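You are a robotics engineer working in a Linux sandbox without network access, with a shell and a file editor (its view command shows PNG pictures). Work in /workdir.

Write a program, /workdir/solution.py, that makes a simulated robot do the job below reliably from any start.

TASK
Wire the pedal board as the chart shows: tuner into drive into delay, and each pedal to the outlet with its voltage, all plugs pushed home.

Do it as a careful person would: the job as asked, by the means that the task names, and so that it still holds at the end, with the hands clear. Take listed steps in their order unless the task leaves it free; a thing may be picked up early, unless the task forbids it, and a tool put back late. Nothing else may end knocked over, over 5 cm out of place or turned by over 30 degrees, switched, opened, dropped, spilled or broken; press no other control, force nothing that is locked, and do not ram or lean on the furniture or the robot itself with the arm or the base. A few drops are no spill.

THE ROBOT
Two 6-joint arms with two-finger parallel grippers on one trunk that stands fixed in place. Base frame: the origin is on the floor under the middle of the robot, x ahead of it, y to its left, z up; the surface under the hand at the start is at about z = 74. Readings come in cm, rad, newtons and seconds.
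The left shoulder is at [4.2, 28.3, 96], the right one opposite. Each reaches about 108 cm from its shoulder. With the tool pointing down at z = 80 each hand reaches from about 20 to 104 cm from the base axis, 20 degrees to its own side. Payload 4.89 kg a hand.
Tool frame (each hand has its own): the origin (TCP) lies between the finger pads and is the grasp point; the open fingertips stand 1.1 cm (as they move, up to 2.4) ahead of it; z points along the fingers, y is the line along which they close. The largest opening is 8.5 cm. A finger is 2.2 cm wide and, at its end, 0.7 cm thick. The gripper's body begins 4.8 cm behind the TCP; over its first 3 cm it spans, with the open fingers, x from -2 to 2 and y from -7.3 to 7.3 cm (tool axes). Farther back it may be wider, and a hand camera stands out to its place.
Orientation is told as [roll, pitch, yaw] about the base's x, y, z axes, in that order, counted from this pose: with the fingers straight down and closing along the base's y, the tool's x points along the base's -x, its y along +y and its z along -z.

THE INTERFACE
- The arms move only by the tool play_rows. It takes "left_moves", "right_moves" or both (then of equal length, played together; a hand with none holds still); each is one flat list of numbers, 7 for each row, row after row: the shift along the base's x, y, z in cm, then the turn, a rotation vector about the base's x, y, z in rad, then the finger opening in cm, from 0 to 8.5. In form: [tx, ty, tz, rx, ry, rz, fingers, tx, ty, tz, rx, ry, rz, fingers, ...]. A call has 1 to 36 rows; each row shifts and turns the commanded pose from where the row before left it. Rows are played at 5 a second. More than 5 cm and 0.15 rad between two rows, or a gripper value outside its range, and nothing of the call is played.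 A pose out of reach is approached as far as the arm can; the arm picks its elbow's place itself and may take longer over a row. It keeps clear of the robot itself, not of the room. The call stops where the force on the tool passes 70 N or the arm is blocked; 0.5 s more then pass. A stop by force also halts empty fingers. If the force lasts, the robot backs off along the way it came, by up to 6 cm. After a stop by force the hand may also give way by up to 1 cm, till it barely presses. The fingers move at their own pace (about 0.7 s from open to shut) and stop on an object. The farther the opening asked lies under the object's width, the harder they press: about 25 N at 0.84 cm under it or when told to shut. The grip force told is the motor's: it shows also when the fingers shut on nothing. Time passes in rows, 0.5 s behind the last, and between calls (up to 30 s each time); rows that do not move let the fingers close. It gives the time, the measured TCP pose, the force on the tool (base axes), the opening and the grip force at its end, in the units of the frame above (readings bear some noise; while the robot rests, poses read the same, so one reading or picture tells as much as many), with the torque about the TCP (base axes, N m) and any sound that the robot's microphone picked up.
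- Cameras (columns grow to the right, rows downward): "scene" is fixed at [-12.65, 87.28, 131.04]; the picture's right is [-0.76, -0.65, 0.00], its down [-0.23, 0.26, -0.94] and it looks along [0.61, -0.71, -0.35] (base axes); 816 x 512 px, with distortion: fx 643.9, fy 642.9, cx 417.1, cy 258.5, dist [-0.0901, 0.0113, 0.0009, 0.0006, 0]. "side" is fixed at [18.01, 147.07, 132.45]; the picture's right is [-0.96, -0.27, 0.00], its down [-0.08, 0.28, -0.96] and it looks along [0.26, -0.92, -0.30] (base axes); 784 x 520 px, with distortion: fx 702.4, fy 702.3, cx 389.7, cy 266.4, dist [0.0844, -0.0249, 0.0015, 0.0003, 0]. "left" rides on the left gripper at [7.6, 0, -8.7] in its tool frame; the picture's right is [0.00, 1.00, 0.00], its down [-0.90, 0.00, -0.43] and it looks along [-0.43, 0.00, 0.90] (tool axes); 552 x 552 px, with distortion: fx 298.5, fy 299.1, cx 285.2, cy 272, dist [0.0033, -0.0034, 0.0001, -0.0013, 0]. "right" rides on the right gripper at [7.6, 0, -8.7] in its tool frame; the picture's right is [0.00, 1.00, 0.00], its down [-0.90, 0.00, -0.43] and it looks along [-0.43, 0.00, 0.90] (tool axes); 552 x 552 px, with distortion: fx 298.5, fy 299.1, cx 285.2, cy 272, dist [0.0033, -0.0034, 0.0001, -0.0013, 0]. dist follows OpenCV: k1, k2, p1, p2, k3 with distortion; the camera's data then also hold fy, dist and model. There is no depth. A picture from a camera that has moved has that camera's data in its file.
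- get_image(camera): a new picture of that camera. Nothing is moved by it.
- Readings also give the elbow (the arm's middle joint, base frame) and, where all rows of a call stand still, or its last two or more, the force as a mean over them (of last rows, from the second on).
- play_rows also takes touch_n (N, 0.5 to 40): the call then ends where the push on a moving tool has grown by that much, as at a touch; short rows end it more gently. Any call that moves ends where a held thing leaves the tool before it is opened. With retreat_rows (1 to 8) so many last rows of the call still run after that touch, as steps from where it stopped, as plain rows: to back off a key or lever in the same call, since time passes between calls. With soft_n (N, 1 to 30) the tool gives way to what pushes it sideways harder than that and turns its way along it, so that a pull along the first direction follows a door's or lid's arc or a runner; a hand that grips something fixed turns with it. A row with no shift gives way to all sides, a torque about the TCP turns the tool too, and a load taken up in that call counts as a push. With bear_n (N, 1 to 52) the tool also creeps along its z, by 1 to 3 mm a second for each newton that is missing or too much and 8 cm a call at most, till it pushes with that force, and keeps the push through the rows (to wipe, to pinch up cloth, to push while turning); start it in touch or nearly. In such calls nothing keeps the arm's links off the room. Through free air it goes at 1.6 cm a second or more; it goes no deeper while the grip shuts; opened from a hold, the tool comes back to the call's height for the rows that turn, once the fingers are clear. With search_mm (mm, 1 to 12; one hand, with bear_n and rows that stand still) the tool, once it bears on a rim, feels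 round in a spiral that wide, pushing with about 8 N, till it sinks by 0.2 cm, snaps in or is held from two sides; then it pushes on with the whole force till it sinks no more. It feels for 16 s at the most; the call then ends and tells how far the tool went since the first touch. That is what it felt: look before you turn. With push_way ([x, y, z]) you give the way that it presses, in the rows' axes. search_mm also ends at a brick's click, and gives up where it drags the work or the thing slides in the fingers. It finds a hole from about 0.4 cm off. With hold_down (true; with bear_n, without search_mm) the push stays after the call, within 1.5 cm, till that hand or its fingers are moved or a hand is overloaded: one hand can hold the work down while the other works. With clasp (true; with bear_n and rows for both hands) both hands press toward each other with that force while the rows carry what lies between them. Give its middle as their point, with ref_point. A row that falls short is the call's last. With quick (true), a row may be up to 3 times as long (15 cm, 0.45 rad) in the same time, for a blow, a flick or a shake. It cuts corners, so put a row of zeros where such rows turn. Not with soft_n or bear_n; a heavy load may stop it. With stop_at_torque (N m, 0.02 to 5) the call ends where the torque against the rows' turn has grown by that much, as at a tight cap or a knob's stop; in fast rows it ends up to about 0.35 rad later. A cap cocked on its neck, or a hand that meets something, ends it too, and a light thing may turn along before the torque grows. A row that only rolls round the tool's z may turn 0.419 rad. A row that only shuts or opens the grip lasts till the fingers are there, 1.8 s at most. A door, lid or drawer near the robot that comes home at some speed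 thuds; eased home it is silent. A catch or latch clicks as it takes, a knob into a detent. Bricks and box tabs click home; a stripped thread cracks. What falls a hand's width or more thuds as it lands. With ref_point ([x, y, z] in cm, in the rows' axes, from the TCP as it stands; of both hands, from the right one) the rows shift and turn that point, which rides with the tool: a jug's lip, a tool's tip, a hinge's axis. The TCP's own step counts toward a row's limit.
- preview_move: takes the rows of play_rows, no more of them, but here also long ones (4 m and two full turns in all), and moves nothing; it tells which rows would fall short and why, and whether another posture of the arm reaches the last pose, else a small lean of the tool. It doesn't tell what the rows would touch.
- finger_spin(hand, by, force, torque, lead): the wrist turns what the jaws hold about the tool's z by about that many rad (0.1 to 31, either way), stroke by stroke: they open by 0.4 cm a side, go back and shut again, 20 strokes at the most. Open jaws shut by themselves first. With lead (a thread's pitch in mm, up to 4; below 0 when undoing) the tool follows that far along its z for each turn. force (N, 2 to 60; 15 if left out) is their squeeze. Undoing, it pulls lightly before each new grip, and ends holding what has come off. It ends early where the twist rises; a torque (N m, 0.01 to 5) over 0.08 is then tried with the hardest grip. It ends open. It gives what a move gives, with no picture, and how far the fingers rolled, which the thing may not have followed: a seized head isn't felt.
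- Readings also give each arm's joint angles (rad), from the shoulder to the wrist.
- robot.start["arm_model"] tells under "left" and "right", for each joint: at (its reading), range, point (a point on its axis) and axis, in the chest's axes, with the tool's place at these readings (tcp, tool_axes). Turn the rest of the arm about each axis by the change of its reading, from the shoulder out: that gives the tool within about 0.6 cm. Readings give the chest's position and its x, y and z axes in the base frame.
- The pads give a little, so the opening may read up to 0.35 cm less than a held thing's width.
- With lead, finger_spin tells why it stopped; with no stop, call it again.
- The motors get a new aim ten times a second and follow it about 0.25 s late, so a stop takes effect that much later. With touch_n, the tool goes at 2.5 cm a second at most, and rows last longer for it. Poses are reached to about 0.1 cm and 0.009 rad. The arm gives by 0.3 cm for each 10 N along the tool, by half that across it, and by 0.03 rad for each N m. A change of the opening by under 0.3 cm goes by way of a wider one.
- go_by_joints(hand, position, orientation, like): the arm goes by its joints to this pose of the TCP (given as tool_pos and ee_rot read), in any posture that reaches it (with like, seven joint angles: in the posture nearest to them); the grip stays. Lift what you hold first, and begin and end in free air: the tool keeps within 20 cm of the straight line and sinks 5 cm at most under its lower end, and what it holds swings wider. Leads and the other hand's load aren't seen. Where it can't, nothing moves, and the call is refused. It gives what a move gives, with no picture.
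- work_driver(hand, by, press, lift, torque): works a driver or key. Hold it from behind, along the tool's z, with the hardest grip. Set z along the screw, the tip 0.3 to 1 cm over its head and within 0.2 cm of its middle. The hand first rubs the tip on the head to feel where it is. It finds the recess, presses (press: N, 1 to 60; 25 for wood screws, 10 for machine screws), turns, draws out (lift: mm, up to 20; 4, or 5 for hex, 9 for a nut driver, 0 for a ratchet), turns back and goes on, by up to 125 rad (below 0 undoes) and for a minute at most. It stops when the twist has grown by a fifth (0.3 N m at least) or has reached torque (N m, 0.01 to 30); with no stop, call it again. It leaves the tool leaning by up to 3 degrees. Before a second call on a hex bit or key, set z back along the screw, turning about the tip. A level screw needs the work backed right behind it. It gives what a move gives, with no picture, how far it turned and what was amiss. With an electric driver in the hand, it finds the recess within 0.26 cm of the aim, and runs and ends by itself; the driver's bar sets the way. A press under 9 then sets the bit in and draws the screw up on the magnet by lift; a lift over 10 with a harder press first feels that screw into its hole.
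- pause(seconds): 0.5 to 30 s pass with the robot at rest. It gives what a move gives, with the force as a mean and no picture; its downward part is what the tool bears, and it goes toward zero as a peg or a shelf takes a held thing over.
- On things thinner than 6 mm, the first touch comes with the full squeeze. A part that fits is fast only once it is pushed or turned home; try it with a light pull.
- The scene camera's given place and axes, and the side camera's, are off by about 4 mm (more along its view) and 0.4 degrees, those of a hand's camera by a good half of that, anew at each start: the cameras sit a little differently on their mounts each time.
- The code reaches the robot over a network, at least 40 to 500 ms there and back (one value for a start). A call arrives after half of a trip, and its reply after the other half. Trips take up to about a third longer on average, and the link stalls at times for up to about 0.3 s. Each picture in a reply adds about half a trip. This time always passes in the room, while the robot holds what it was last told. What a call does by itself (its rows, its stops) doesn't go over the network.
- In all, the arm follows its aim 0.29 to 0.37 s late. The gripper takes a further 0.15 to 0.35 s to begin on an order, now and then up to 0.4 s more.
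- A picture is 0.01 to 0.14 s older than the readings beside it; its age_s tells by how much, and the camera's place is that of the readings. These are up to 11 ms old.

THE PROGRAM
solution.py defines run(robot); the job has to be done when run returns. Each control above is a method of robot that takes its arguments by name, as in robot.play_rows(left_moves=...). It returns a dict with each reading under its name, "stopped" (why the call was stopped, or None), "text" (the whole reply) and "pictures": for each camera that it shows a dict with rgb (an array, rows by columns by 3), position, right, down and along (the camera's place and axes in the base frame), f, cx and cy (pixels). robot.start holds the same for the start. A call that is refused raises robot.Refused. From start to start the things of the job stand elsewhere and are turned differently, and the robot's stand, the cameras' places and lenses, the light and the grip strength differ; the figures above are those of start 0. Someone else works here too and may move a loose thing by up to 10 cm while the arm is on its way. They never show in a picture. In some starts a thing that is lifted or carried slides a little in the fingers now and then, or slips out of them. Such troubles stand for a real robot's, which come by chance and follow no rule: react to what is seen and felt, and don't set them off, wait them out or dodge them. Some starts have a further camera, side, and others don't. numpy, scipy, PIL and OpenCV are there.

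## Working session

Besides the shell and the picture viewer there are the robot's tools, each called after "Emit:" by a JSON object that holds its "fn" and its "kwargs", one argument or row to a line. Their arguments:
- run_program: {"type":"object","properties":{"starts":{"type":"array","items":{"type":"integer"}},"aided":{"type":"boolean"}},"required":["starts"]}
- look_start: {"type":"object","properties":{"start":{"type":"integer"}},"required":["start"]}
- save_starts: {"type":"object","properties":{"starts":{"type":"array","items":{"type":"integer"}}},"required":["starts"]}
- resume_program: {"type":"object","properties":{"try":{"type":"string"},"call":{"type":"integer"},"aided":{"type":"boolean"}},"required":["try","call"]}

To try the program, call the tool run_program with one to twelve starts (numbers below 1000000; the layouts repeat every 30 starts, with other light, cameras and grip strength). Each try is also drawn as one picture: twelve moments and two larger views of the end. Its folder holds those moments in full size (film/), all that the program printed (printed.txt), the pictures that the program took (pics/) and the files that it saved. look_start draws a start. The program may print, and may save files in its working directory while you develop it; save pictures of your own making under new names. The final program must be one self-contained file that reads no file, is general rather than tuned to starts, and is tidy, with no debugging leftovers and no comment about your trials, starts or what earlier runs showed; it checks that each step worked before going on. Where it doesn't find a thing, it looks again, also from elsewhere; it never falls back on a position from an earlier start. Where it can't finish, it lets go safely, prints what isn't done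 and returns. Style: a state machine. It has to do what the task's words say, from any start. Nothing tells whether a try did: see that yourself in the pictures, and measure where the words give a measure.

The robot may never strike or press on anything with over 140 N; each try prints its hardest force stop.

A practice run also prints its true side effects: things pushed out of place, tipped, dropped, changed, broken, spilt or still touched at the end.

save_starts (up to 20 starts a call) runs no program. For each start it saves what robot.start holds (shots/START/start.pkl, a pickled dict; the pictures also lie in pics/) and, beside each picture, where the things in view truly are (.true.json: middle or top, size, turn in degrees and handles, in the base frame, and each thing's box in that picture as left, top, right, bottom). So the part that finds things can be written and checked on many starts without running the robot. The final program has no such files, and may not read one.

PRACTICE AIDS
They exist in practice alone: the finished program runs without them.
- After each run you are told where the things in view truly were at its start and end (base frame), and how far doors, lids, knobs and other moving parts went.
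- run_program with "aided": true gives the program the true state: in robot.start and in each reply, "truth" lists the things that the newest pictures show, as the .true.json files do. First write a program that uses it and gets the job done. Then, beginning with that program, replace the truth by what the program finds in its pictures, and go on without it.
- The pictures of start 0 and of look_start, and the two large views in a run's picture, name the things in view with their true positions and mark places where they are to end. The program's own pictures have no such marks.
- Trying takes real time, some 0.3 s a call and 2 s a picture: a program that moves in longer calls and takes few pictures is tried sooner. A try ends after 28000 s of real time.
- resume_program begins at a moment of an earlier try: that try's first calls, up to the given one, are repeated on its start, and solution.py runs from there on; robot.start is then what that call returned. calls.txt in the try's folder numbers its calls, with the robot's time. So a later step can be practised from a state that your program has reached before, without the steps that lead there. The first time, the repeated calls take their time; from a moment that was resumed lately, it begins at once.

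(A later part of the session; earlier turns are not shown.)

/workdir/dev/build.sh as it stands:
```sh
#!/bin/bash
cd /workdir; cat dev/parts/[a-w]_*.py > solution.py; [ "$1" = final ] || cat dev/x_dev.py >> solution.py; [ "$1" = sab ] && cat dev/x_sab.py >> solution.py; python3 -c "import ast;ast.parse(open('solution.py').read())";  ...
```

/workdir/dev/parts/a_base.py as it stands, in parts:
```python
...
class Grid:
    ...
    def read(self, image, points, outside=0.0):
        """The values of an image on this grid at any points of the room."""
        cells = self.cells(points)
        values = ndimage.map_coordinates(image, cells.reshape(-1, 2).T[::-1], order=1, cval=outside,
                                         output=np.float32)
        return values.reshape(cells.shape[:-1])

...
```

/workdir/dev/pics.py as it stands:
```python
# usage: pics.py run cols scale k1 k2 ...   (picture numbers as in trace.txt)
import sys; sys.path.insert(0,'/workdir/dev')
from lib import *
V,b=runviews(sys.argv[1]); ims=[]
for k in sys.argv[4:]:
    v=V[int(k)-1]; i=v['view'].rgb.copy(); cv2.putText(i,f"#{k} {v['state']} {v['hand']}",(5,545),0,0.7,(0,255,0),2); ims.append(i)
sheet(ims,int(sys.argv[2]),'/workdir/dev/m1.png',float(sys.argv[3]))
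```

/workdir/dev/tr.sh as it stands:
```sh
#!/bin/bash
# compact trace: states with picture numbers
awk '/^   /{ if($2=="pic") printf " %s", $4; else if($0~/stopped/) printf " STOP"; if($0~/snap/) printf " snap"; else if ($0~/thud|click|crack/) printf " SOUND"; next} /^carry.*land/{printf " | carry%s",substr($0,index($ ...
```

```bash
cd /workdir; dev/tr.sh 017_start100; echo; grep -n "" runs/017_start100/trace.txt | sed -n 20,110p
```

```text
 | find_board t=0  #1 #2 | find_sockets t=1.5  #3 | measure_sockets t=4.4  #4 #5 #6 #7 #8 #9 #10 #11
choose t=31.2  #12 | inspect  drive in red [60.4 11.5] yaw 0.35 sc 0.93 sure 1.0 #13 | grasp | carry #14 | insert drop 1.73 snap | release | ## drive in: home
choose t=67.0  #15 | inspect  tuner out red [57.5 22.8] yaw 0.63 sc 0.89 sure 4.8 #16 | grasp | carry #17 | insert seat [-0.31 -0.13  0.01] drop 1.77 | release | verify t=113.0 tuner out red [57.5 22.7] yaw 0.60 sc 0.95 sure 4.8 #18 #19 | press t=116.1 tuner out red [71.2 18. ] yaw 0.00 sc 0.95 sure 4.8 | release | verify t=134.8 tuner out red [71.2 18. ] yaw 0.00 sc 0.95 sure 4.8 #20 #21 | ## tuner out: home
choose t=137.8  #22 | inspect  drive out blue [55.1 1.7] yaw -0.17 sc 0.96 sure 1.0 #23 | grasp | carry #24 | insert drop 1.72 snap | release | ## drive out: home
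choose t=172.0  #25 | inspect  delay in blue [53.5 -7.7] yaw -0.18 sc 0.98 sure 4.9 #26 | pluck | set_down STOP
choose t=205.9  #27 | inspect  delay in blue [ 60.3 -15.8] yaw -0.66 sc 0.90 sure 4.9 #28 | grasp | carry #29 | insert drop 1.74 snap | release | ## delay in: home
choose t=237.4  #30 | inspect  supply 18V black [63.1 -3.5] yaw -0.27 sc 1.04 sure 1.0 #31 | grasp | lay_out | carry land [47.5 11. ] #32 | insert seat [-0.16  0.03  0.03] drop 1.86 snap | release | ## supply 18V: home
choose t=331.3  #33 #34 #35 #36 | inspect  drive 18V black [46.9 8.2] yaw 1.34 sc 1.03 sure 0.9 #37 | grasp | carry | set_down
choose t=386.9  #38 | inspect  drive 18V black [62.4 8.2] yaw 0.29 sc 1.05 sure 1.3 #39 | grasp | carry #40 | insert drop 1.93 snap | release | ## drive 18V: home
choose t=420.6  #41 | inspect  delay 12V black [ 62.8 -22.5] yaw -0.54 sc 1.03 sure 1.0 #42 | grasp | lay_out | carry land [ 62.5 -35. ] #43 | insert drop 1.87 snap | release | ## supply 12V: home
choose t=507.8  #44 | inspect  delay 12V black [ 61.3 -35.5] yaw -1.15 sc 1.02 sure 3.8 #45 | grasp | carry #46 | insert drop 1.93 snap | release | ## delay 12V: home
choose t=545.2  #47 | inspect  tuner 9V black [68.9 28.2] yaw 0.02 sc 0.99 sure 1.0 #48 | grasp | lay_out | carry land [62.5 32. ] #49 | insert drop 2.01 snap | release | ## supply 9V: home
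choose t=626.4  #50 | inspect  tuner 9V black [59.6 29.4] yaw 1.13 sc 1.03 sure 4.8 #51 | grasp | carry #52 | insert drop 1.86 snap | release | ## tuner 9V: home
choose t=659.2  | check t=659.2  #53 #54 #55 #56 #57 | verify t=673.7 tuner out red [71.5 18. ] yaw 0.00 sc 0.00 sure 1.0 #58 #59 | press t=677.6 tuner out red [71.5 18. ] yaw 0.00 sc 0.00 sure 1.0 | release | verify t=689.1 tuner out red [71.5 18. ] yaw 0.00 sc 0.00 sure 1.0 #60 #61
choose t=692.4  #62 #63 #64 #65 | tow #66
choose t=728.3  #67 | inspect  tuner out red [66.2 12.7] yaw -0.56 sc 0.73 sure 3.0 #68 | uncover | tow #69
choose t=758.8  #70 | inspect  tuner out red [65.7 13.5] yaw -0.51 sc 0.74 sure 3.0 #71 | tow #72
choose t=786.4  #73 | inspect  tuner out red [66.4 14.5] yaw -0.45 sc 0.73 sure 3.0 #74 | uncover | tow #75
choose t=812.4  #76 | inspect  tuner out red [66.2 14.7] yaw -0.48 sc 0.76 sure 3.1 #77 | grasp | carry STOP | put_back
choose t=835.4  #78 | inspect  tuner out red [67.4 13.1] yaw -0.74 sc 0.69 sure 2.9 #79 | grasp | carry STOP | put_back STOP
choose t=859.1  #80 | inspect  tuner out red [67.9 12.4] yaw -0.77 sc 0.70 sure 2.9 #81 | grasp STOP
choose t=875.7  #82 | inspect  tuner out red [67.9 12.5] yaw -0.76 sc 0.70 sure 2.9 #83 | tow #84 STOP
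choose t=902.7  #85 | inspect  tuner out red [63.9 18.7] yaw -0.24 sc 0.85 sure 4.5 #86 | uncover #87
choose t=929.2  | check t=929.2  #88 #89 #90 #91 #92 | verify t=941.0 tuner 9V black [71.5 21. ] yaw 0.00 sc 0.00 sure 1.0 #93 #94 | press t=944.1 tuner 9V black [71.5 21. ] yaw 0.00 sc 0.00 sure 1.0 | release | verify t=955.5 tuner 9V black [71.5 21. ] yaw 0.00 sc 0.00 sure 1.0 #95 #96
choose t=958.8  #97 | inspect  tuner out red [64.1 18.4] yaw -0.30 sc 0.77 sure 3.1 #98 | grasp | carry #99 | insert seat [-0.16 -0.04  0.01] drop 1.82 snap | release | ## tuner out: home
choose t=992.1  #100 | inspect  tuner 9V black [53.6 22.2] yaw 1.10 sc 1.03 sure 4.7 #101 | grasp | carry #102 | insert drop 1.87 snap | release | ## tuner 9V: home
choose t=1027.7  | check t=1027.7  #103 #104 #105 #106 | verify t=1039.0 drive in red [71.5 11.8] yaw 0.00 sc 0.00 sure 1.0 #107 | press t=1041.6 drive in red [71.5 11.8] yaw 0.00 sc 0.00 sure 1.0 STOP | release | verify t=1059.3 drive in red [71.5 11.8] yaw 0.00 sc 0.00 sure 1.0 #108 | ## drive in: home
choose t=1061.1  | check t=1061.1  #109 #110 #111 #112 | verify t=1072.7 supply 18V black [71.5 -7. ] yaw 0.00 sc 0.00 sure 1.0 #113 | press t=1075.2 supply 18V black [71.4 -7. ] yaw 0.00 sc 0.00 sure 1.0 | release | verify t=1092.7 supply 18V black [71.4 -7. ] yaw 0.00 sc 0.00 sure 1.0 #114 | ## supply 18V: home
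choose t=1094.5  | check t=1094.5  #115 #116 #117 #118 | verify t=1104.8 supply 9V black [71.5 -1. ] yaw 0.00 sc 0.00 sure 1.0 #119 | press t=1107.7 supply 9V black [71.4 -1. ] yaw 0.00 sc 0.00 sure 1.0 | release | verify t=1126.5 supply 9V black [71.4 -1. ] yaw 0.00 sc 0.00 sure 1.0 #120 | ## supply 9V: home
choose t=1128.3  | check t=1128.3  #121 #122 #123 #124 | finish t=1140.5  | ## All ten plugs are home.

20:   17 pic right #9 
21:   18 r [71.0, -10.26, 84.44] -0.80 F[0.2, -0.5, -0.5] w8.51  
22:   19 pic right #10 
23:   20 r [70.74, -11.0, 84.42] 0.00 F[-0.2, -0.7, -0.7] w8.51  
24:   21 pic right #11 
25:choose t=31.2 
26:   22 l [56.32, 14.75, 101.91] -0.00 F[0.0, -0.5, 0.3] w8.52 | r [51.47, -41.82, 102.15] 0.00 F[0.0, 0.2, -0.5] w8.51  
27:   23 pic left #12 
28:inspect t=37.2 drive in red [60.4 11.5] yaw 0.35 sc 0.93 sure 1.0
29:   24 l [60.41, 11.54, 87.09] 0.35 F[0.4, -0.5, 0.3] w8.52  
30:   25 pic left #13 
31:grasp t=41.3 drive in red [60.4 11.5] yaw 0.36 sc 1.00 sure 1.0
32:   26 l [58.6, 10.92, 83.02] 0.37 F[0.25, -0.01, -0.41] w2.13  
33:   27 l [58.64, 10.88, 76.4] 0.37 F[-0.08, 0.0, 0.46] w2.13  
34:   28 l [58.57, 10.82, 76.44] 0.37 F[0.3, -0.6, 0.7] w1.37  
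35:carry t=50.7 drive in red [60.4 11.5] yaw 0.36 sc 1.00 sure 1.0
36:   29 l [56.98, 11.74, 81.98] 0.00 F[0.1, -0.4, -0.2] w1.37  
37:   30 pic left #14 
38:insert t=54.6 drive in red [60.4 11.5] yaw 0.36 sc 1.00 sure 1.0 seat [0. 0. 0.] drop 1.73
39:   31 l [65.21, 11.75, 79.08] 0.00 F[0.3, 0.1, -0.3] w1.37  
40:   32 l [67.0, 11.78, 79.11] 0.00 F[-1.05, -0.6, 1.11] w1.37  
41:   33 l [69.69, 11.79, 79.16] 0.00 F[-19.24, 1.48, 5.7] w1.37 snap 
42:release t=62.6 drive in red [60.4 11.5] yaw 0.36 sc 1.00 sure 1.0
43:   34 l [69.67, 11.8, 79.14] 0.00 F[-3.7, -0.2, 3.2] w1.37  
44:   35 l [69.67, 11.8, 79.14] 0.00 F[-0.22, -0.22, 0.09] w2.21  
45:   36 l [69.8, 11.75, 83.9] 0.00 F[-0.2, 0.5, 0.6] w2.21  
46:## drive in: home
47:choose t=67.0 
48:   37 l [56.52, 16.52, 102.01] 0.00 F[0.6, -1.1, -0.1] w8.51  
49:   38 pic left #15 
50:inspect t=69.0 tuner out red [57.5 22.8] yaw 0.63 sc 0.89 sure 4.8
51:   39 l [57.53, 22.77, 87.04] 0.63 F[0.6, 0.0, 0.5] w8.51  
52:   40 pic left #16 
53:grasp t=73.5 tuner out red [57.5 22.7] yaw 0.60 sc 0.95 sure 4.8
54:   41 l [55.91, 21.54, 83.09] 0.60 F[0.05, -0.17, -0.2] w2.16  
55:   42 l [55.91, 21.6, 76.46] 0.60 F[-0.02, -0.1, -0.19] w2.16  
56:   43 l [55.91, 21.6, 76.48] 0.60 F[-0.4, 0.1, 0.1] w1.36  
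57:carry t=82.4 tuner out red [57.5 22.7] yaw 0.60 sc 0.95 sure 4.8
58:   44 l [56.91, 18.01, 81.99] -0.01 F[0.4, 0.1, 0.1] w1.4  
59:   45 pic left #17 
60:insert t=87.2 tuner out red [57.5 22.7] yaw 0.60 sc 0.95 sure 4.8 seat [-0.31 -0.13  0.01] drop 1.77
61:   46 l [65.58, 17.97, 79.21] -0.01 F[0.8, 0.6, -0.8] w1.4  
62:   47 l [66.87, 17.95, 78.91] 0.00 F[-14.3, 0.3, -4.05] w1.4  
63:   48 l [66.39, 17.95, 78.97] 0.00 F[-0.7, 0.0, -0.5] w1.4  
64:   49 l [66.98, 17.99, 78.68] 0.00 F[-9.74, 0.09, -2.34] w1.4  
65:   50 l [66.34, 17.98, 79.5] 0.00 F[0.9, -0.3, 0.4] w1.4  
66:   51 l [67.09, 17.98, 79.33] -0.01 F[-9.04, -0.06, -2.72] w1.4  
67:   52 l [66.46, 17.98, 78.67] -0.01 F[0.6, -0.4, -0.1] w1.4  
68:   53 l [67.15, 18.0, 78.55] -0.01 F[-5.49, -0.09, -0.8] w1.4  
69:   54 l [70.22, 17.96, 78.84] -0.00 F[-13.41, -0.3, 5.86] w1.37  
70:   55 l [70.41, 17.94, 78.82] -0.00 F[-16.4, -0.57, 6.56] w1.37  
71:   56 l [70.41, 17.94, 78.82] -0.00 F[-23.97, 0.8, 8.87] w1.37  
72:   57 l [70.41, 17.94, 78.82] -0.00 F[-36.23, 1.43, 11.48] w1.37  
73:release t=108.2 tuner out red [57.5 22.7] yaw 0.60 sc 0.95 sure 4.8
74:   58 l [70.38, 17.97, 78.8] 0.00 F[-4.3, 0.3, 4.4] w1.37  
75:   59 l [70.32, 17.97, 78.92] -0.00 F[-0.42, -0.2, 0.74] w2.23  
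76:   60 l [70.54, 18.0, 83.91] 0.00 F[0.5, 0.5, -0.3] w2.23  
77:verify t=113.0 tuner out red [57.5 22.7] yaw 0.60 sc 0.95 sure 4.8
78:   61 l [70.41, 21.96, 85.96] -0.00 F[-0.9, -1.1, 0.5] w8.49  
79:   62 pic left #18 
80:   63 l [67.48, 17.08, 85.94] -0.00 F[0.3, 0.5, 0.0] w8.49  
81:   64 pic left #19 
82:press t=116.1 tuner out red [71.2 18. ] yaw 0.00 sc 0.95 sure 4.8
83:   65 l [69.29, 17.98, 87.03] -0.00 F[0.0, 0.2, 0.2] w8.49  
84:   66 l [69.42, 17.94, 83.05] -0.00 F[0.28, -0.14, -0.31] w2.13  
85:   67 l [69.4, 17.96, 79.09] -0.00 F[0.11, -0.18, 0.25] w2.13  
86:   68 l [69.4, 17.96, 79.09] -0.00 F[-0.9, -0.3, 0.9] w1.35  
87:   69 l [69.86, 17.96, 78.95] 0.01 F[-13.63, 0.18, 0.49] w1.35  
88:   70 l [70.08, 17.93, 78.81] 0.01 F[-16.14, 0.49, 0.06] w1.35  
89:   71 l [70.27, 17.92, 78.78] 0.01 F[-17.63, -0.07, 0.15] w1.35  
90:   72 l [70.4, 17.93, 78.77] 0.00 F[-23.23, 0.47, -0.09] w1.35  
91:   73 l [70.4, 17.93, 78.77] 0.00 F[-31.85, 0.01, 0.3] w1.35  
92:release t=131.0 tuner out red [71.2 18. ] yaw 0.00 sc 0.95 sure 4.8
93:   74 l [70.4, 17.96, 79.06] 0.00 F[-1.9, -0.1, 0.7] w1.35  
94:   75 l [70.41, 17.94, 79.06] 0.00 F[-4.5, -0.1, 0.6] w2.24  
95:   76 l [70.52, 17.99, 83.91] 0.00 F[0.6, 0.1, -0.5] w2.24  
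96:verify t=134.8 tuner out red [71.2 18. ] yaw 0.00 sc 0.95 sure 4.8
97:   77 l [70.37, 21.95, 86.03] 0.00 F[1.3, 0.2, 0.3] w8.54  
98:   78 pic left #20 
99:   79 l [67.39, 16.97, 86.02] 0.00 F[0.0, 0.0, -0.5] w8.54  
100:   80 pic left #21 
101:## tuner out: home
102:choose t=137.8 
103:   81 l [56.5, -4.09, 102.05] 0.00 F[-1.4, -0.1, 0.0] w8.54  
104:   82 pic left #22 
105:inspect t=140.3 drive out blue [55.1  1.7] yaw -0.17 sc 0.96 sure 1.0
106:   83 l [55.08, 1.75, 87.13] -0.16 F[-0.1, -0.7, 0.1] w8.54  
107:   84 pic left #23 
108:grasp t=145.4 drive out blue [55.2  1.7] yaw -0.18 sc 0.98 sure 1.0
109:   85 l [53.3, 2.09, 83.03] -0.18 F[0.04, 0.02, -0.57] w2.16  
110:   86 l [53.45, 2.05, 76.42] -0.18 F[-0.08, 0.06, 0.17] w2.16  
```

```bash
cd /workdir; python3 dev/pics.py 017_start100 3 1.0 14 16 17 18 20 22
```

```text
(no output)
```

View /workdir/dev/m1.png

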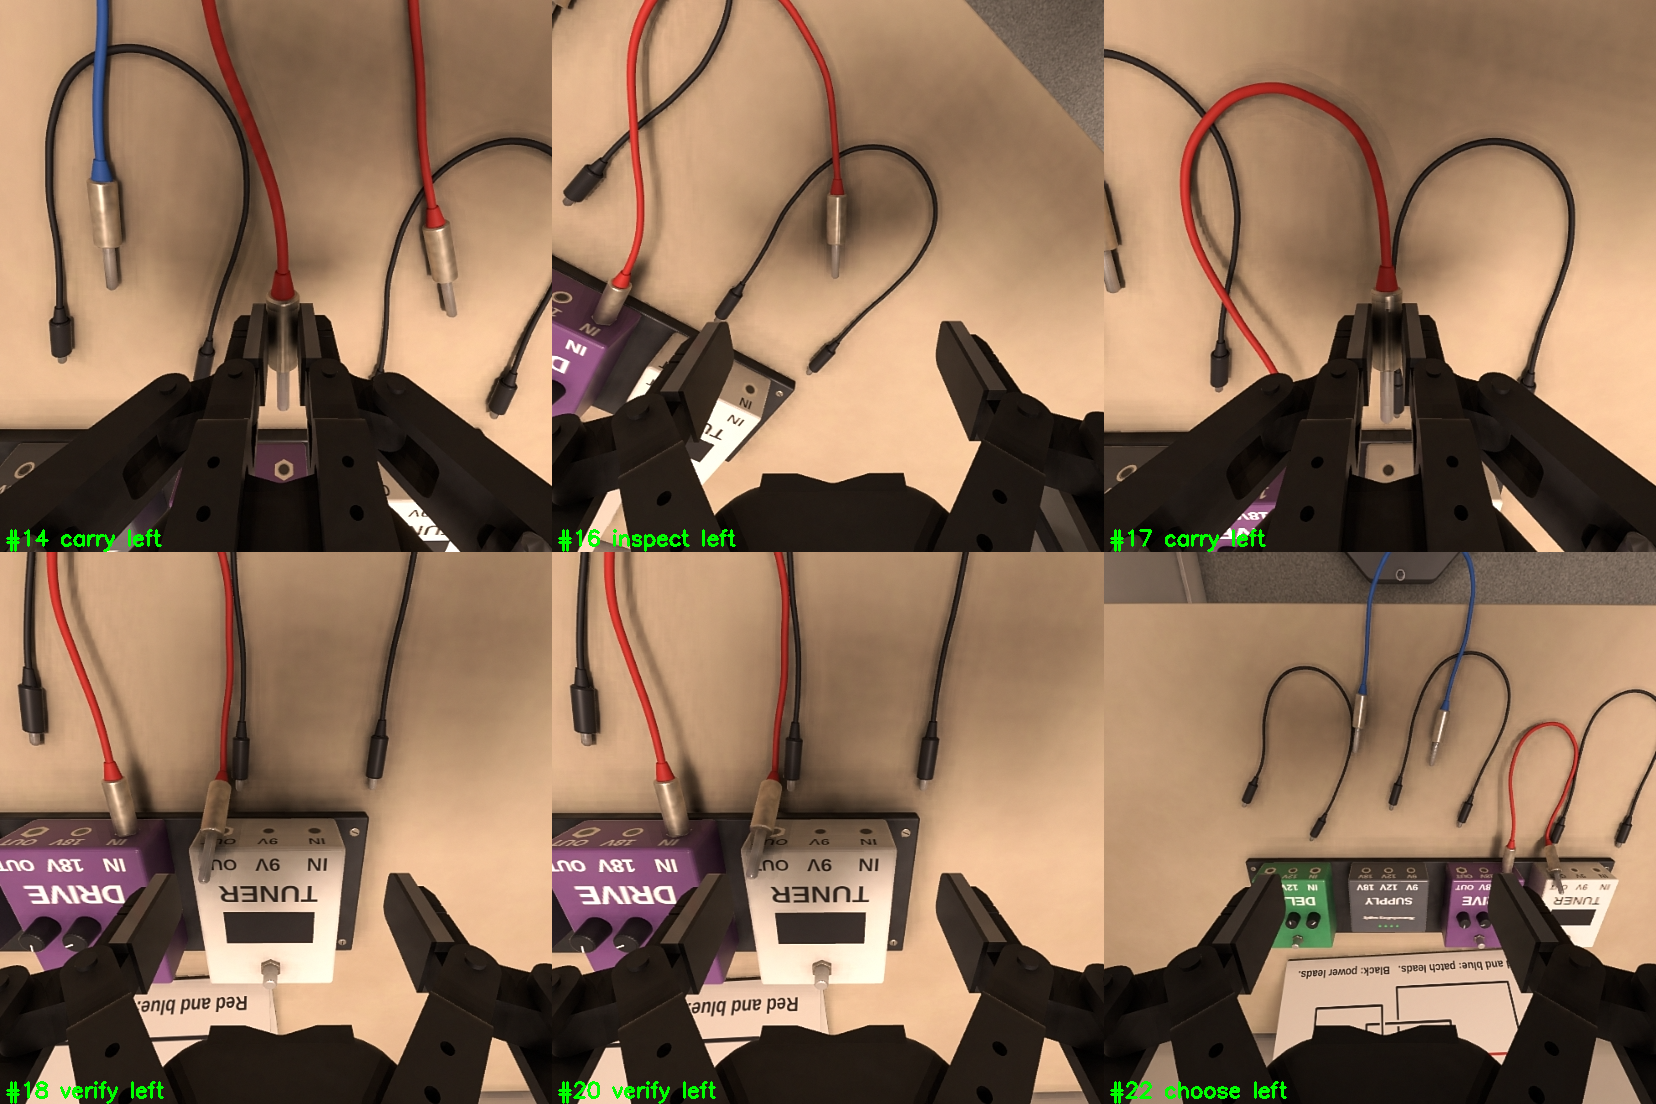

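```bash
cd /workdir; cat dev/resume.py; cat dev/x_sab.py; cat > dev/t23.py <<'E'
# insertions that needed more than one feel, or gave no snap
import glob,re,sys
n=0; odd=0
for f in sorted(glob.glob('/workdir/runs/0[01][0-9]_*/trace.txt')):
    r=f.split('/')[-2]
    if int(r[:3])<8: continue
    L=open(f).read().split('\n')
    for i,l in enumerate(L):
        if l.startswith('insert'):
            j=i+1
            while j<len(L) and L[j].startswith('   '): j+=1
            body=L[i+1:j]; n+=1
            snap=any('snap' in b for b in body)
            if len(body)>4 or not snap:
                odd+=1
                print(r,l); print('\n'.join(body)); print('   ->',L[j][:30])
print(n,odd)
E
python3 dev/t23.py
```

```text
# usage: resume.py RUN CALL [experiment file]   -> dev build that goes on from that call of a dev run
import sys,pickle,subprocess,re,numpy as np
run,call=sys.argv[1],int(sys.argv[2])
subprocess.run(['/workdir/dev/build.sh'])
L=pickle.load(open(f'/workdir/runs/{run}/log.pkl','rb')); mid,yaw,m=pickle.load(open(f'/workdir/runs/{run}/cal.pkl','rb'))
st=pickle.load(open(f"/workdir/shots/{int(run.split('start')[1])%30}/start.pkl",'rb'))
last=[e for e in L[:call] if 'camera' not in e]; op={}
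for e in last:
    for h in('left','right'):
        if h+'_moves' in e['args']: op[h]=e['args'][h+'_moves'][-1]
hand=[e for e in L[:call] if 'camera' in e][-1]['camera']
filled=[]
for l in open(f'/workdir/runs/{run}/trace.txt'):
    k=re.match(r'   (\d+) ',l)
    if k and int(k.group(1))>call: break
    if l.startswith('## ') and l.strip().endswith(': home'): filled.append(l[3:].split(':')[0])
keep={k:v for k,v in last[-1].items() if k.startswith(('left_','right_','chest'))}
keep['arm_model']={h:{'point':np.array(st['arm_model'][h]['point']).tolist()} for h in('left','right')}
open('/workdir/solution.py','a').write(f'''
RESUME=dict(start={keep!r},middle={mid.tolist()!r},yaw={float(yaw)!r},mounts={ {h:v.tolist() for h,v in m.items()}!r},filled={filled!r},hand={hand!r},openings={op!r})
def before(robot):
    pic=dict(right=[1,0,0],down=[0,1,0],along=[0,0,1],position=np.zeros(3))
    robot.start=dict(RESUME['start'],pictures=dict(left=pic,right=pic))
def after(W,robot):
    W.board=Board(np.array(RESUME['middle']),RESUME['yaw']); W.arms.mounts={{h:np.array(v) for h,v in RESUME['mounts'].items()}}
    W.filled={{n:l[0] for l in CHART for n in l[1:] if n in RESUME['filled']}}; W.hand=RESUME['hand']; W.arms.openings=dict(RESUME['openings'])
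    W.find_board=(lambda: experiment(W,robot)) if 'experiment' in globals() else (lambda: W.choose)
''')
if len(sys.argv)>3: open('/workdir/solution.py','a').write(open(sys.argv[3]).read())
print(filled,hand,op)
def sabotage(W,robot):
    rng=np.random.default_rng(int(abs(robot.start['right_tool_pos'][0])*100))
    modes=['steal','half','half','dropcarry','dropcarry','droplift','doubt','none','none','dropinsert']; rng.shuffle(modes)
    plan=dict(zip([n for l in CHART for n in l[1:]],modes)); A=W.arms
    def take(m):
        s=W.choice.socket
        if plan.get(s)==m: plan[s]=None; robot.out.write(f'## SAB {m} {s}\n'); return True
    ph,rel,car,ins,mv=W.push_home,W.release,W.carry,W.insert,A.move
    def push_home(up):
        if take('shallow'): A.move({W.hand:[W.at_socket(W.choice.plug.shape.pin-0.3,up)]},step=0.35,rest=2,touch_n=5)
        elif take('half'): A.move({W.hand:[W.at_socket(W.choice.plug.shape.pin*0.62+0.05,up)]},step=0.35,rest=2,touch_n=5)
        else: ph(up)
    def release():
        if take('deaf'): A.snapped=False; W.presses[W.choice.socket]=0; L=A.listen; A.listen=lambda r:r; r=rel(); A.listen=L; return r
        if take('pull'): A.snapped=False; r=rel(); W.presses[W.choice.socket]=MAX_PRESSES; W.choice.plug.front,W.choice.plug.yaw=W.board.socket(W.choice.socket),W.board.yaw; return W.press
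        if take('steal'): W.withdraw(); A.move({W.hand:[A.aims[W.hand].shifted([-3,0,0])]},step=1)
        if take('tug'): W.tugged.add(W.choice.socket)
        return rel()
    def slip(): A.grip(W.hand,2.2); A.grip(W.hand,0)
    def carry():
        if take('doubt'): return W.set_down
        if take('droplift'): A.move({W.hand:[A.aims[W.hand].shifted(3*UP)]}); slip()
        if take('dropcarry'):
            def move(paths,*a,**k):
                A.move=mv; r=mv(paths,*a,**k); slip(); return r
            A.move=move
        return car()
    def insert():
        if take('dropinsert'): slip()
        return ins()
    W.push_home,W.release,W.carry,W.insert=push_home,release,carry,insert
008_start40 insert t=76.9 tuner out red [57.4 23. ] yaw 0.70 sc 1.00 sure 4.8 seat [-0.16  0.05  0.05] drop 1.74
   46 l [65.41, 17.96, 78.74] 0.00 F[-0.1, -0.7, -0.9] w1.39  
   47 l [66.92, 17.96, 78.88] -0.00 F[-9.37, -0.57, 1.68] w1.39  
   48 l [66.22, 17.93, 78.57] 0.00 F[-0.6, 0.1, -0.5] w1.39  
   49 l [66.92, 17.94, 78.53] 0.00 F[-11.05, 1.07, 2.11] w1.39  
   50 l [66.24, 18.0, 79.05] 0.00 F[0.1, 0.5, 0.6] w1.39  
   51 l [67.28, 17.97, 79.17] 0.00 F[0.33, 0.11, -0.46] w1.39  
   52 l [69.88, 17.95, 79.21] 0.00 F[-15.68, 4.03, 0.09] w1.39 snap 
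   -> release t=91.0 tuner out red [
009_start30 insert t=161.7 drive out blue [ 60.6 -19.3] yaw -0.04 sc 0.96 sure 1.0 seat [0. 0. 0.] drop 1.81

   -> ## SAB dropinsert drive out
009_start30 insert t=442.2 drive 18V black [ 60.5 -23.8] yaw 0.91 sc 1.03 sure 1.0 seat [-0.19 -0.03  0.01] drop 1.90
   209 r [67.87, -1.26, 79.34] -0.00 F[-0.2, -0.6, 0.3] w1.14  
   210 r [69.48, -1.21, 79.24] -0.00 F[-3.62, -1.0, 0.34] w1.14  
   -> ## SAB shallow drive 18V
009_start30 insert t=640.7 supply 9V black [69.2 22.9] yaw 0.23 sc 1.05 sure 1.0 seat [0. 0. 0.] drop 1.91
   309 l [67.64, -11.11, 79.18] 0.00 F[-0.2, -0.4, -1.6] w1.18  
   310 l [69.31, -11.03, 79.24] 0.00 F[-2.78, 0.46, 0.44] w1.18  
   -> ## SAB shallow supply 9V
009_start31 insert t=118.5 delay in blue [65.3 -6.8] yaw -0.07 sc 0.98 sure 1.0 seat [0. 0. 0.] drop 1.78
   72 r [65.24, -13.74, 78.99] -0.00 F[0.0, 0.6, -1.0] w1.38  
   73 r [67.08, -13.8, 79.1] -0.00 F[-0.71, -0.45, 0.55] w1.35  
   -> ## SAB shallow delay in
009_start31 insert t=363.4 delay 12V black [ 66.4 -30.2] yaw -0.77 sc 1.05 sure 3.7 seat [0. 0. 0.] drop 2.06
   204 r [67.63, -16.79, 79.27] -0.01 F[-0.7, -0.6, 0.0] w1.13  
   205 r [69.28, -16.83, 79.37] 0.00 F[-3.91, 0.11, 0.48] w1.13  
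   -> ## SAB shallow delay 12V
009_start31 insert t=400.5 supply 9V black [68.6 32. ] yaw 0.47 sc 1.04 sure 1.0 seat [0. 0. 0.] drop 1.96

   -> ## SAB dropinsert supply 9V
009_start34 insert t=176.8 delay in blue [ 78.6 -18. ] yaw -0.82 sc 0.93 sure 4.5 seat [0. 0. 0.] drop 1.74

   -> ## SAB dropinsert delay in
009_start34 insert t=338.0 drive 18V black [80.3  9.4] yaw 0.27 sc 1.04 sure 3.7 seat [0. 0. 0.] drop 1.88
   160 l [82.63, 8.92, 79.3] -0.01 F[-1.0, 0.3, 0.3] w1.16  
   161 l [84.34, 8.81, 79.22] -0.01 F[-1.47, -0.34, -0.61] w1.16  
   -> ## SAB shallow drive 18V
009_start34 insert t=733.7 supply 9V black [66.6 19. ] yaw -0.32 sc 1.05 sure 4.7 seat [0. 0. 0.] drop 1.96
   328 r [82.44, -0.84, 79.38] -0.01 F[0.0, -0.2, 0.6] w1.17  
   329 r [84.22, -1.0, 79.33] -0.01 F[-4.11, -2.1, 0.49] w1.17  
   -> ## SAB shallow supply 9V
009_start36 insert t=130.1 drive in red [59.5 -6.9] yaw -0.44 sc 1.00 sure 4.9 seat [0. 0. 0.] drop 1.85
   70 l [65.3, 1.55, 79.07] 0.00 F[-0.6, -0.6, -0.5] w1.33  
   71 l [67.11, 1.79, 79.17] 0.00 F[-0.09, 0.25, -0.08] w1.33  
   -> ## SAB shallow drive in
009_start36 insert t=235.3 drive out blue [ 61.6 -16.5] yaw 0.02 sc 0.96 sure 4.7 seat [-0.15 -0.05  0.01] drop 1.79
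   122 r [65.43, -4.33, 79.19] -0.00 F[-0.5, 0.7, 0.0] w1.34  
   123 r [67.25, -4.17, 79.12] -0.00 F[-0.35, -0.94, 0.47] w1.34  
   -> ## SAB shallow drive out
009_start36 insert t=592.7 supply 9V black [60.8 18.7] yaw 0.08 sc 1.05 sure 1.0 seat [0. 0. 0.] drop 1.93

   -> ## SAB dropinsert supply 9V
009_start44 insert t=117.4 drive in red [66.7  1.1] yaw -0.82 sc 1.01 sure 4.9 seat [0. 0. 0.] drop 1.74
   69 l [75.32, 11.78, 79.07] 0.00 F[0.6, 0.2, -0.5] w1.34  
   70 l [77.03, 11.81, 79.12] 0.00 F[-0.15, -0.32, 0.18] w1.34  
   -> ## SAB shallow drive in
009_start44 insert t=338.3 supply 12V black [ 71.8 -26.7] yaw 0.03 sc 1.04 sure 1.0 seat [0. 0. 0.] drop 1.89
   187 r [77.67, -4.07, 79.29] 0.00 F[0.3, -0.1, 0.8] w1.15  
   188 r [79.26, -4.05, 79.26] 0.00 F[-3.89, 1.49, 0.55] w1.15  
   -> ## SAB shallow supply 12V
009_start44 insert t=427.1 supply 9V black [74.5 25.9] yaw -0.41 sc 1.04 sure 1.0 seat [0. 0. 0.] drop 1.94

   -> ## SAB dropinsert supply 9V
010_start32 insert t=69.0 tuner out red [71.1 20.7] yaw -0.11 sc 1.00 sure 1.0 seat [0.16 0.09 0.01] drop 1.73
   41 l [70.02, 18.04, 79.19] 0.00 F[0.6, 0.0, 0.0] w1.38  
   42 l [71.98, 18.0, 79.04] 0.00 F[0.01, -0.06, 2.3] w1.37  
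   -> ## SAB half tuner out
010_start32 insert t=163.0 delay in blue [64.7 -7.2] yaw 0.27 sc 0.93 sure 1.0 seat [-0.2  -0.07  0.01] drop 1.75

   -> ## SAB dropinsert delay in
010_start32 insert t=337.9 drive 18V black [66.6  6.4] yaw 0.21 sc 0.99 sure 3.7 seat [0. 0. 0.] drop 2.11
   175 l [72.64, 8.83, 79.59] -0.01 F[0.6, -0.1, 0.0] w1.14  
   176 l [74.36, 8.78, 79.52] -0.00 F[-4.12, -0.67, -1.78] w1.14  
   -> ## SAB half drive 18V
010_start35 insert t=76.7 drive in red [60.4  1.9] yaw -0.89 sc 1.02 sure 4.9 seat [0. 0. 0.] drop 1.71
   46 l [70.11, 11.71, 79.04] 0.00 F[-0.4, -0.2, -0.2] w1.37  
   47 l [71.91, 11.77, 79.02] 0.00 F[-4.19, 0.94, 2.39] w1.37  
   -> ## SAB half drive in
010_start35 insert t=120.4 drive out blue [68.7 -8.3] yaw -0.36 sc 1.02 sure 1.0 seat [0. 0. 0.] drop 1.80
   73 l [70.16, 5.79, 79.28] 0.00 F[0.1, -0.3, -1.0] w1.38  
   74 l [71.96, 5.76, 79.21] 0.00 F[-0.35, 1.04, -0.9] w1.38  
   -> ## SAB half drive out
010_start35 insert t=377.6 supply 18V black [ 60.6 -10. ] yaw -0.33 sc 1.05 sure 1.0 seat [-0.18 -0.06  0.01] drop 1.92

   -> ## SAB dropinsert supply 18V
010_start39 insert t=73.7 tuner out red [72.7 22.5] yaw 0.21 sc 1.02 sure 4.7 seat [0. 0. 0.] drop 1.85
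   46 l [75.34, 18.03, 79.24] -0.00 F[-0.8, 0.2, 0.0] w1.35  
   47 l [77.12, 18.05, 79.28] -0.01 F[-0.08, -1.78, -0.15] w1.35  
   -> ## SAB half tuner out
010_start39 insert t=237.4 supply 18V black [72.6 -2.9] yaw -0.06 sc 1.05 sure 1.0 seat [0. 0. 0.] drop 1.86

   -> ## SAB dropinsert supply 18V
010_start39 insert t=517.9 tuner 9V black [70.2 31.9] yaw 1.21 sc 1.04 sure 1.0 seat [0. 0. 0.] drop 1.87
   286 l [77.53, 21.07, 79.16] -0.00 F[0.4, 0.1, -0.5] w1.18  
   287 l [79.26, 21.0, 79.24] 0.00 F[-2.37, 1.1, 1.79] w1.18  
   -> ## SAB half tuner 9V
010_start47 insert t=310.8 drive 18V black [78.1  9.9] yaw 0.39 sc 0.96 sure 1.0 seat [0. 0. 0.] drop 1.94
   178 l [82.63, 8.77, 79.24] 0.00 F[0.7, -0.4, -0.5] w1.16  
   179 l [84.29, 8.8, 79.25] 0.00 F[-3.16, -0.93, -0.78] w1.16  
   -> ## SAB half drive 18V
010_start47 insert t=411.9 supply 12V black [ 83.2 -24.3] yaw -0.03 sc 1.04 sure 1.0 seat [0. 0. 0.] drop 1.87
   233 r [82.5, -4.05, 79.27] -0.00 F[0.0, -0.4, -0.1] w1.2  
   234 r [84.31, -4.02, 79.29] 0.00 F[-3.08, 0.02, 1.11] w1.2  
   -> ## SAB half supply 12V
010_start47 insert t=594.1 tuner 9V black [68.5 33.1] yaw 1.48 sc 1.05 sure 1.0 seat [0. 0. 0.] drop 1.92

   -> ## SAB dropinsert tuner 9V
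010_start48 insert t=174.3 delay in blue [ 74.  -21.2] yaw -0.48 sc 0.98 sure 1.0 seat [0. 0. 0.] drop 1.89

   -> ## SAB dropinsert delay in
010_start48 insert t=372.8 drive 18V black [73.2  2.6] yaw 0.53 sc 1.04 sure 3.7 seat [-0.25 -0.08  0.01] drop 1.98
   172 r [77.99, 3.78, 79.48] 0.00 F[0.5, -0.5, 0.8] w1.13  
   173 r [79.58, 3.79, 79.38] -0.01 F[-3.25, -1.1, -0.81] w1.13  
   -> ## SAB half drive 18V
010_start48 insert t=613.6 tuner 9V black [73.2 23.6] yaw 0.98 sc 1.04 sure 1.0 seat [0. 0. 0.] drop 1.87
   284 l [77.75, 15.95, 79.35] -0.00 F[-0.3, 0.2, 0.3] w1.14  
   285 l [79.37, 16.0, 79.29] -0.00 F[-1.65, -1.48, -0.24] w1.14  
   -> ## SAB half tuner 9V
010_start60 insert t=50.8 drive in red [62.7  2.4] yaw 0.30 sc 1.01 sure 1.0 seat [0. 0. 0.] drop 1.77

   -> ## SAB dropinsert drive in
010_start60 insert t=427.7 drive 18V black [57.5 -2.3] yaw 0.94 sc 1.05 sure 3.7 seat [0. 0. 0.] drop 1.91
   222 r [67.54, -1.07, 79.37] 0.00 F[1.1, 0.3, -0.7] w1.16  
   223 r [69.22, -1.23, 79.3] 0.00 F[-2.14, 1.76, -1.75] w1.16  
   -> ## SAB half drive 18V
010_start60 insert t=576.2 tuner 9V black [62.8 19.5] yaw 1.04 sc 1.03 sure 1.0 seat [0. 0. 0.] drop 1.87
   296 l [67.56, 10.91, 79.28] 0.00 F[0.7, 0.1, 0.5] w1.16  
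   297 l [69.35, 10.96, 79.24] 0.00 F[-3.55, 3.05, 1.03] w1.16  
   -> ## SAB half tuner 9V
011_start68 insert t=234.0 drive 18V black [61.5  9.7] yaw 0.11 sc 1.04 sure 3.8 seat [0.06 0.16 0.04] drop 1.94
   118 l [62.64, 8.82, 79.0] -0.00 F[0.0, -0.1, 0.8] w1.15  
   119 l [63.83, 8.87, 78.97] -0.01 F[-14.05, -0.83, 3.63] w1.15  
   120 l [63.34, 8.88, 78.74] -0.00 F[0.0, -0.3, -0.4] w1.15  
   121 l [63.8, 8.85, 78.73] -0.00 F[-16.21, 1.49, 3.81] w1.15  
   122 l [63.4, 8.87, 79.32] -0.00 F[-0.6, -0.8, 0.0] w1.15  
   123 l [64.12, 8.79, 79.27] -0.00 F[-5.03, -0.21, 0.0] w1.15  
   124 l [64.72, 8.77, 79.31] -0.00 F[-22.51, 3.42, 3.48] w1.15 snap 
   -> release t=246.9 drive 18V blac
013_start22 insert t=286.6 drive out blue [48.4 -2. ] yaw 1.66 sc 0.95 sure 4.8 seat [-0.09  0.16  0.09] drop 1.78
   124 l [70.34, 5.76, 78.53] 0.00 F[0.4, -1.2, 0.6] w1.35  
   125 l [72.12, 5.74, 78.6] 0.00 F[0.32, 0.0, 2.02] w1.35  
   126 l [73.58, 5.79, 78.83] -0.00 F[4.6, -0.5, 3.4] w1.35  stopped in row 9 (left hand): the force on the tool changed by as much as was asked; the commanded pose now lies on the row's line, as far along as the tool got
   127 l [73.58, 5.79, 78.82] -0.00 F[-5.69, 1.51, 4.39] w1.35  
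   128 l [73.58, 5.78, 78.83] 0.00 F[-15.53, 2.96, 6.22] w1.35  
   129 l [73.67, 5.76, 78.82] 0.00 F[-21.88, 4.13, 7.97] w1.35  
   130 l [74.09, 5.76, 78.85] -0.00 F[-19.01, 1.89, 7.56] w1.35  
   -> release t=299.9 drive out blue
013_start26 insert t=652.5 drive 18V black [62.2  6.5] yaw 1.42 sc 1.04 sure 1.0 seat [0. 0. 0.] drop 1.93
   203 l [72.66, 8.74, 79.36] 0.00 F[-0.5, 0.0, -0.6] w1.17  
   204 l [74.41, 8.77, 79.33] 0.00 F[-2.22, -0.4, 0.97] w1.17  
   205 l [74.76, 8.76, 79.52] 0.00 F[3.8, 0.8, 2.4] w1.14  stopped in row 5 (left hand): the force on the tool changed by as much as was asked; the commanded pose now lies on the row's line, as far along as the tool got
   206 l [74.77, 8.76, 79.53] 0.00 F[-4.93, 1.11, 5.74] w1.14  
   207 l [74.8, 8.75, 79.55] 0.00 F[-13.38, 3.65, 7.48] w1.14  
   208 l [74.9, 8.75, 79.55] 0.00 F[-22.51, 4.31, 8.43] w1.14  
   209 l [74.96, 8.75, 79.56] 0.00 F[-27.78, 3.44, 9.98] w1.14  
   -> release t=683.7 drive 18V blac
017_start100 insert t=87.2 tuner out red [57.5 22.7] yaw 0.60 sc 0.95 sure 4.8 seat [-0.31 -0.13  0.01] drop 1.77
   46 l [65.58, 17.97, 79.21] -0.01 F[0.8, 0.6, -0.8] w1.4  
   47 l [66.87, 17.95, 78.91] 0.00 F[-14.3, 0.3, -4.05] w1.4  
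   48 l [66.39, 17.95, 78.97] 0.00 F[-0.7, 0.0, -0.5] w1.4  
   49 l [66.98, 17.99, 78.68] 0.00 F[-9.74, 0.09, -2.34] w1.4  
   50 l [66.34, 17.98, 79.5] 0.00 F[0.9, -0.3, 0.4] w1.4  
   51 l [67.09, 17.98, 79.33] -0.01 F[-9.04, -0.06, -2.72] w1.4  
   52 l [66.46, 17.98, 78.67] -0.01 F[0.6, -0.4, -0.1] w1.4  
   53 l [67.15, 18.0, 78.55] -0.01 F[-5.49, -0.09, -0.8] w1.4  
   54 l [70.22, 17.96, 78.84] -0.00 F[-13.41, -0.3, 5.86] w1.37  
   55 l [70.41, 17.94, 78.82] -0.00 F[-16.4, -0.57, 6.56] w1.37  
   56 l [70.41, 17.94, 78.82] -0.00 F[-23.97, 0.8, 8.87] w1.37  
   57 l [70.41, 17.94, 78.82] -0.00 F[-36.23, 1.43, 11.48] w1.37  
   -> release t=108.2 tuner out red 
473 38
```

```bash
cd /workdir; awk '/^press/{p=1;print;next} /^[a-z]/{p=0} p' runs/017_start100/trace.txt | sed -n 11,70p; sed -n 1,110p dev/parts/a_base.py
```

```text
press t=677.6 tuner out red [71.5 18. ] yaw 0.00 sc 0.00 sure 1.0
   252 l [69.54, 18.03, 86.98] 0.00 F[-0.3, -0.2, 0.4] w8.48  
   253 l [69.59, 18.03, 83.01] 0.00 F[0.14, -0.09, -0.32] w2.22  
   254 l [69.53, 18.0, 79.07] 0.00 F[0.27, 0.14, -0.28] w2.22  
   255 l [69.53, 18.0, 79.08] 0.00 F[0.1, 0.7, 0.7] w0.0  
press t=944.1 tuner 9V black [71.5 21. ] yaw 0.00 sc 0.00 sure 1.0
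   384 l [69.94, 21.03, 86.98] 0.00 F[-0.6, -0.1, 0.1] w8.52  
   385 l [69.9, 21.0, 83.04] 0.00 F[-0.04, 0.1, -0.57] w1.88  
   386 l [69.81, 20.91, 79.28] 0.00 F[0.1, -0.11, 0.02] w1.88  
   387 l [69.8, 20.92, 79.29] 0.00 F[0.1, -0.5, -0.4] w0.0  
press t=1041.6 drive in red [71.5 11.8] yaw 0.00 sc 0.00 sure 1.0
   435 l [69.65, 11.77, 86.95] 0.00 F[0.0, -0.2, 0.3] w8.52  
   436 l [69.61, 11.78, 83.0] -0.00 F[0.3, -0.26, -0.11] w2.05  
   437 l [69.55, 11.88, 79.07] -0.00 F[0.05, 0.18, 0.25] w2.05  
   438 l [69.54, 11.84, 79.08] -0.00 F[-0.6, -1.6, 0.4] w1.38  
   439 l [69.57, 11.78, 79.12] -0.00 F[-20.84, 2.44, 4.7] w1.38  stopped in row 5 (left hand): the force on the tool changed by as much as was asked; the commanded pose now lies on the row's line, as far along as the tool got
   440 l [69.58, 11.77, 79.13] -0.00 F[-11.61, 0.61, 4.1] w1.38  
   441 l [69.61, 11.77, 79.12] -0.00 F[-19.74, 1.71, 5.31] w1.38  
   442 l [69.66, 11.77, 79.1] 0.00 F[-25.4, 2.94, 5.19] w1.38  
press t=1075.2 supply 18V black [71.4 -7. ] yaw 0.00 sc 0.00 sure 1.0
   458 l [51.4, 46.12, 102.05] 0.00 F[0.6, 0.4, 1.0] w8.53 | r [69.62, -7.02, 86.98] 0.00 F[0.1, 0.3, -0.3] w8.51  
   459 r [69.79, -7.1, 83.03] 0.00 F[0.33, -0.14, -0.28] w1.88  
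   460 r [69.86, -6.89, 79.31] 0.00 F[0.28, -0.02, 0.03] w1.88  
   461 r [69.88, -7.01, 79.3] -0.00 F[0.3, -3.5, -0.3] w1.13  
   462 r [69.91, -7.0, 79.34] 0.00 F[-18.18, -2.98, 7.23] w1.13  
   463 r [69.94, -7.0, 79.35] 0.00 F[-27.3, -4.34, 8.46] w1.13  
press t=1107.7 supply 9V black [71.4 -1. ] yaw 0.00 sc 0.00 sure 1.0
   479 l [51.72, 45.91, 101.92] -0.00 F[-1.5, 0.8, -0.7] w8.53 | r [69.78, -1.09, 87.06] -0.00 F[-0.5, 0.6, -0.5] w8.52  
   480 r [69.7, -0.99, 83.05] 0.00 F[0.09, -0.02, -0.14] w1.86  
   481 r [69.82, -0.94, 79.28] 0.00 F[0.07, 0.12, 0.04] w1.86  
   482 r [69.83, -0.98, 79.29] 0.00 F[-1.0, -2.0, 3.1] w1.13  
   483 r [69.96, -1.0, 79.32] 0.00 F[-18.33, -3.66, 7.17] w1.13  
   484 r [70.0, -1.0, 79.29] 0.00 F[-25.46, -4.39, 7.79] w1.13  
"""Wire the pedal board: tuner -> drive -> delay, and each pedal to the outlet with its voltage.

The hand cameras find the board and the leads, and follow each cable from plug to plug. A plug is
gripped from above, carried to its socket and pushed until it snaps home; one that lies hemmed in is
first moved to a free place. A power lead is lifted out from among the other cables and laid over
them before it is plugged in. Lengths are in cm, angles in rad, forces in N.
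"""
from collections import Counter
from dataclasses import dataclass

import cv2
import numpy as np
from scipy import ndimage, optimize, spatial
from scipy.spatial.transform import Rotation

HANDS = ("left", "right")
SIDE = {"left": 1.0, "right": -1.0}
UP = np.array([0.0, 0.0, 1.0])

# The board: where each socket lies along the row, to the left of the row's middle.
SOCKETS = {
    "tuner in": 21.9, "tuner 9V": 18.9, "tuner out": 15.9,
    "drive in": 9.7, "drive 18V": 6.7, "drive out": 3.7,
    "supply 9V": -3.1, "supply 12V": -6.1, "supply 18V": -9.1,
    "delay in": -15.9, "delay 12V": -18.9, "delay out": -21.9,
}
SOCKET_HEIGHT = 3.4
PEDAL_HEIGHT = 5.4
PLATE_HALF_WIDTH, PLATE_DEPTH = 26.3, 13.5
TABLE_FRONT = 30.0        # from the sockets to the table's near edge
TABLE_GUESS = 74.0        # the height of the table, until it is measured

# The chart: the colour of each lead and the sockets it joins, left one first.
CHART = (
    ("red", "tuner out", "drive in"),
    ("blue", "drive out", "delay in"),
    ("black", "drive 18V", "supply 18V"),
    ("black", "supply 12V", "delay 12V"),
    ("black", "tuner 9V", "supply 9V"),
)

# The hand.
OPEN, CABLE_OPENING = 8.5, 1.2
FINGER_LENGTH = 2.36      # nearly shut fingertips, ahead of the TCP
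FINGER_HALF_WIDTH = 1.1
FINGER_THICKNESS = 0.7
STIFFNESS = 28.0          # N for each cm that the arm is held back
WRIST_TURN = 2.4          # the largest yaw at which a hand is used
WRIST_HEIGHT = 24.2       # first wrist joint over the TCP, fingers down
ARM_LENGTH, WRIST_REACH, WRIST_OFFSET = 81.0, 10.0, 13.4      # the arm's links, for judging its reach


@dataclass(frozen=True)
class Shape:
    """A kind of plug. Places along it count from the front of its body towards its tip."""
    pin: float
    pin_radius: float
    body: float
    radius: float
    boot: float
    boot_radius: float
    cable: float            # the length of its lead's cable
    cable_radius: float
    grip: float             # where the fingers take it
    mark: float             # the middle of its thickest coloured part
    mark_radius: float

    @property
    def tail(self):
        return -self.body - self.boot

    @property
    def opening(self):
        return 2 * self.radius + 0.75


JACK = Shape(pin=3.0, pin_radius=0.32, body=3.6, radius=0.69, boot=1.0, boot_radius=0.48,
             cable=34.5, cable_radius=0.21, grip=-1.9, mark=-3.95, mark_radius=0.4)
BARREL = Shape(pin=0.95, pin_radius=0.275, body=2.8, radius=0.55, boot=1.05, boot_radius=0.37,
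               cable=36.0, cable_radius=0.15, grip=-1.6, mark=-1.4, mark_radius=0.55)
SHAPES = {"red": JACK, "blue": JACK, "black": BARREL}
TRACE_STEP = 0.5          # between the points of a traced cable


# ---------------------------------------------------------------------------------------------
# Geometry
# ---------------------------------------------------------------------------------------------

def heading(yaw):
    return np.array([np.cos(yaw), np.sin(yaw), 0.0])


def leftward(yaw):
    return np.array([-np.sin(yaw), np.cos(yaw), 0.0])


def wrap(angle):
    return (angle + np.pi) % (2 * np.pi) - np.pi


def turn(yaw, pitch=0.0):
    return Rotation.from_euler("xyz", [0.0, pitch, yaw])


def other_hand(hand):
    return HANDS[1 - HANDS.index(hand)]


def lattice(*spans):
    """All combinations of the values in `spans`, one in each row."""
```

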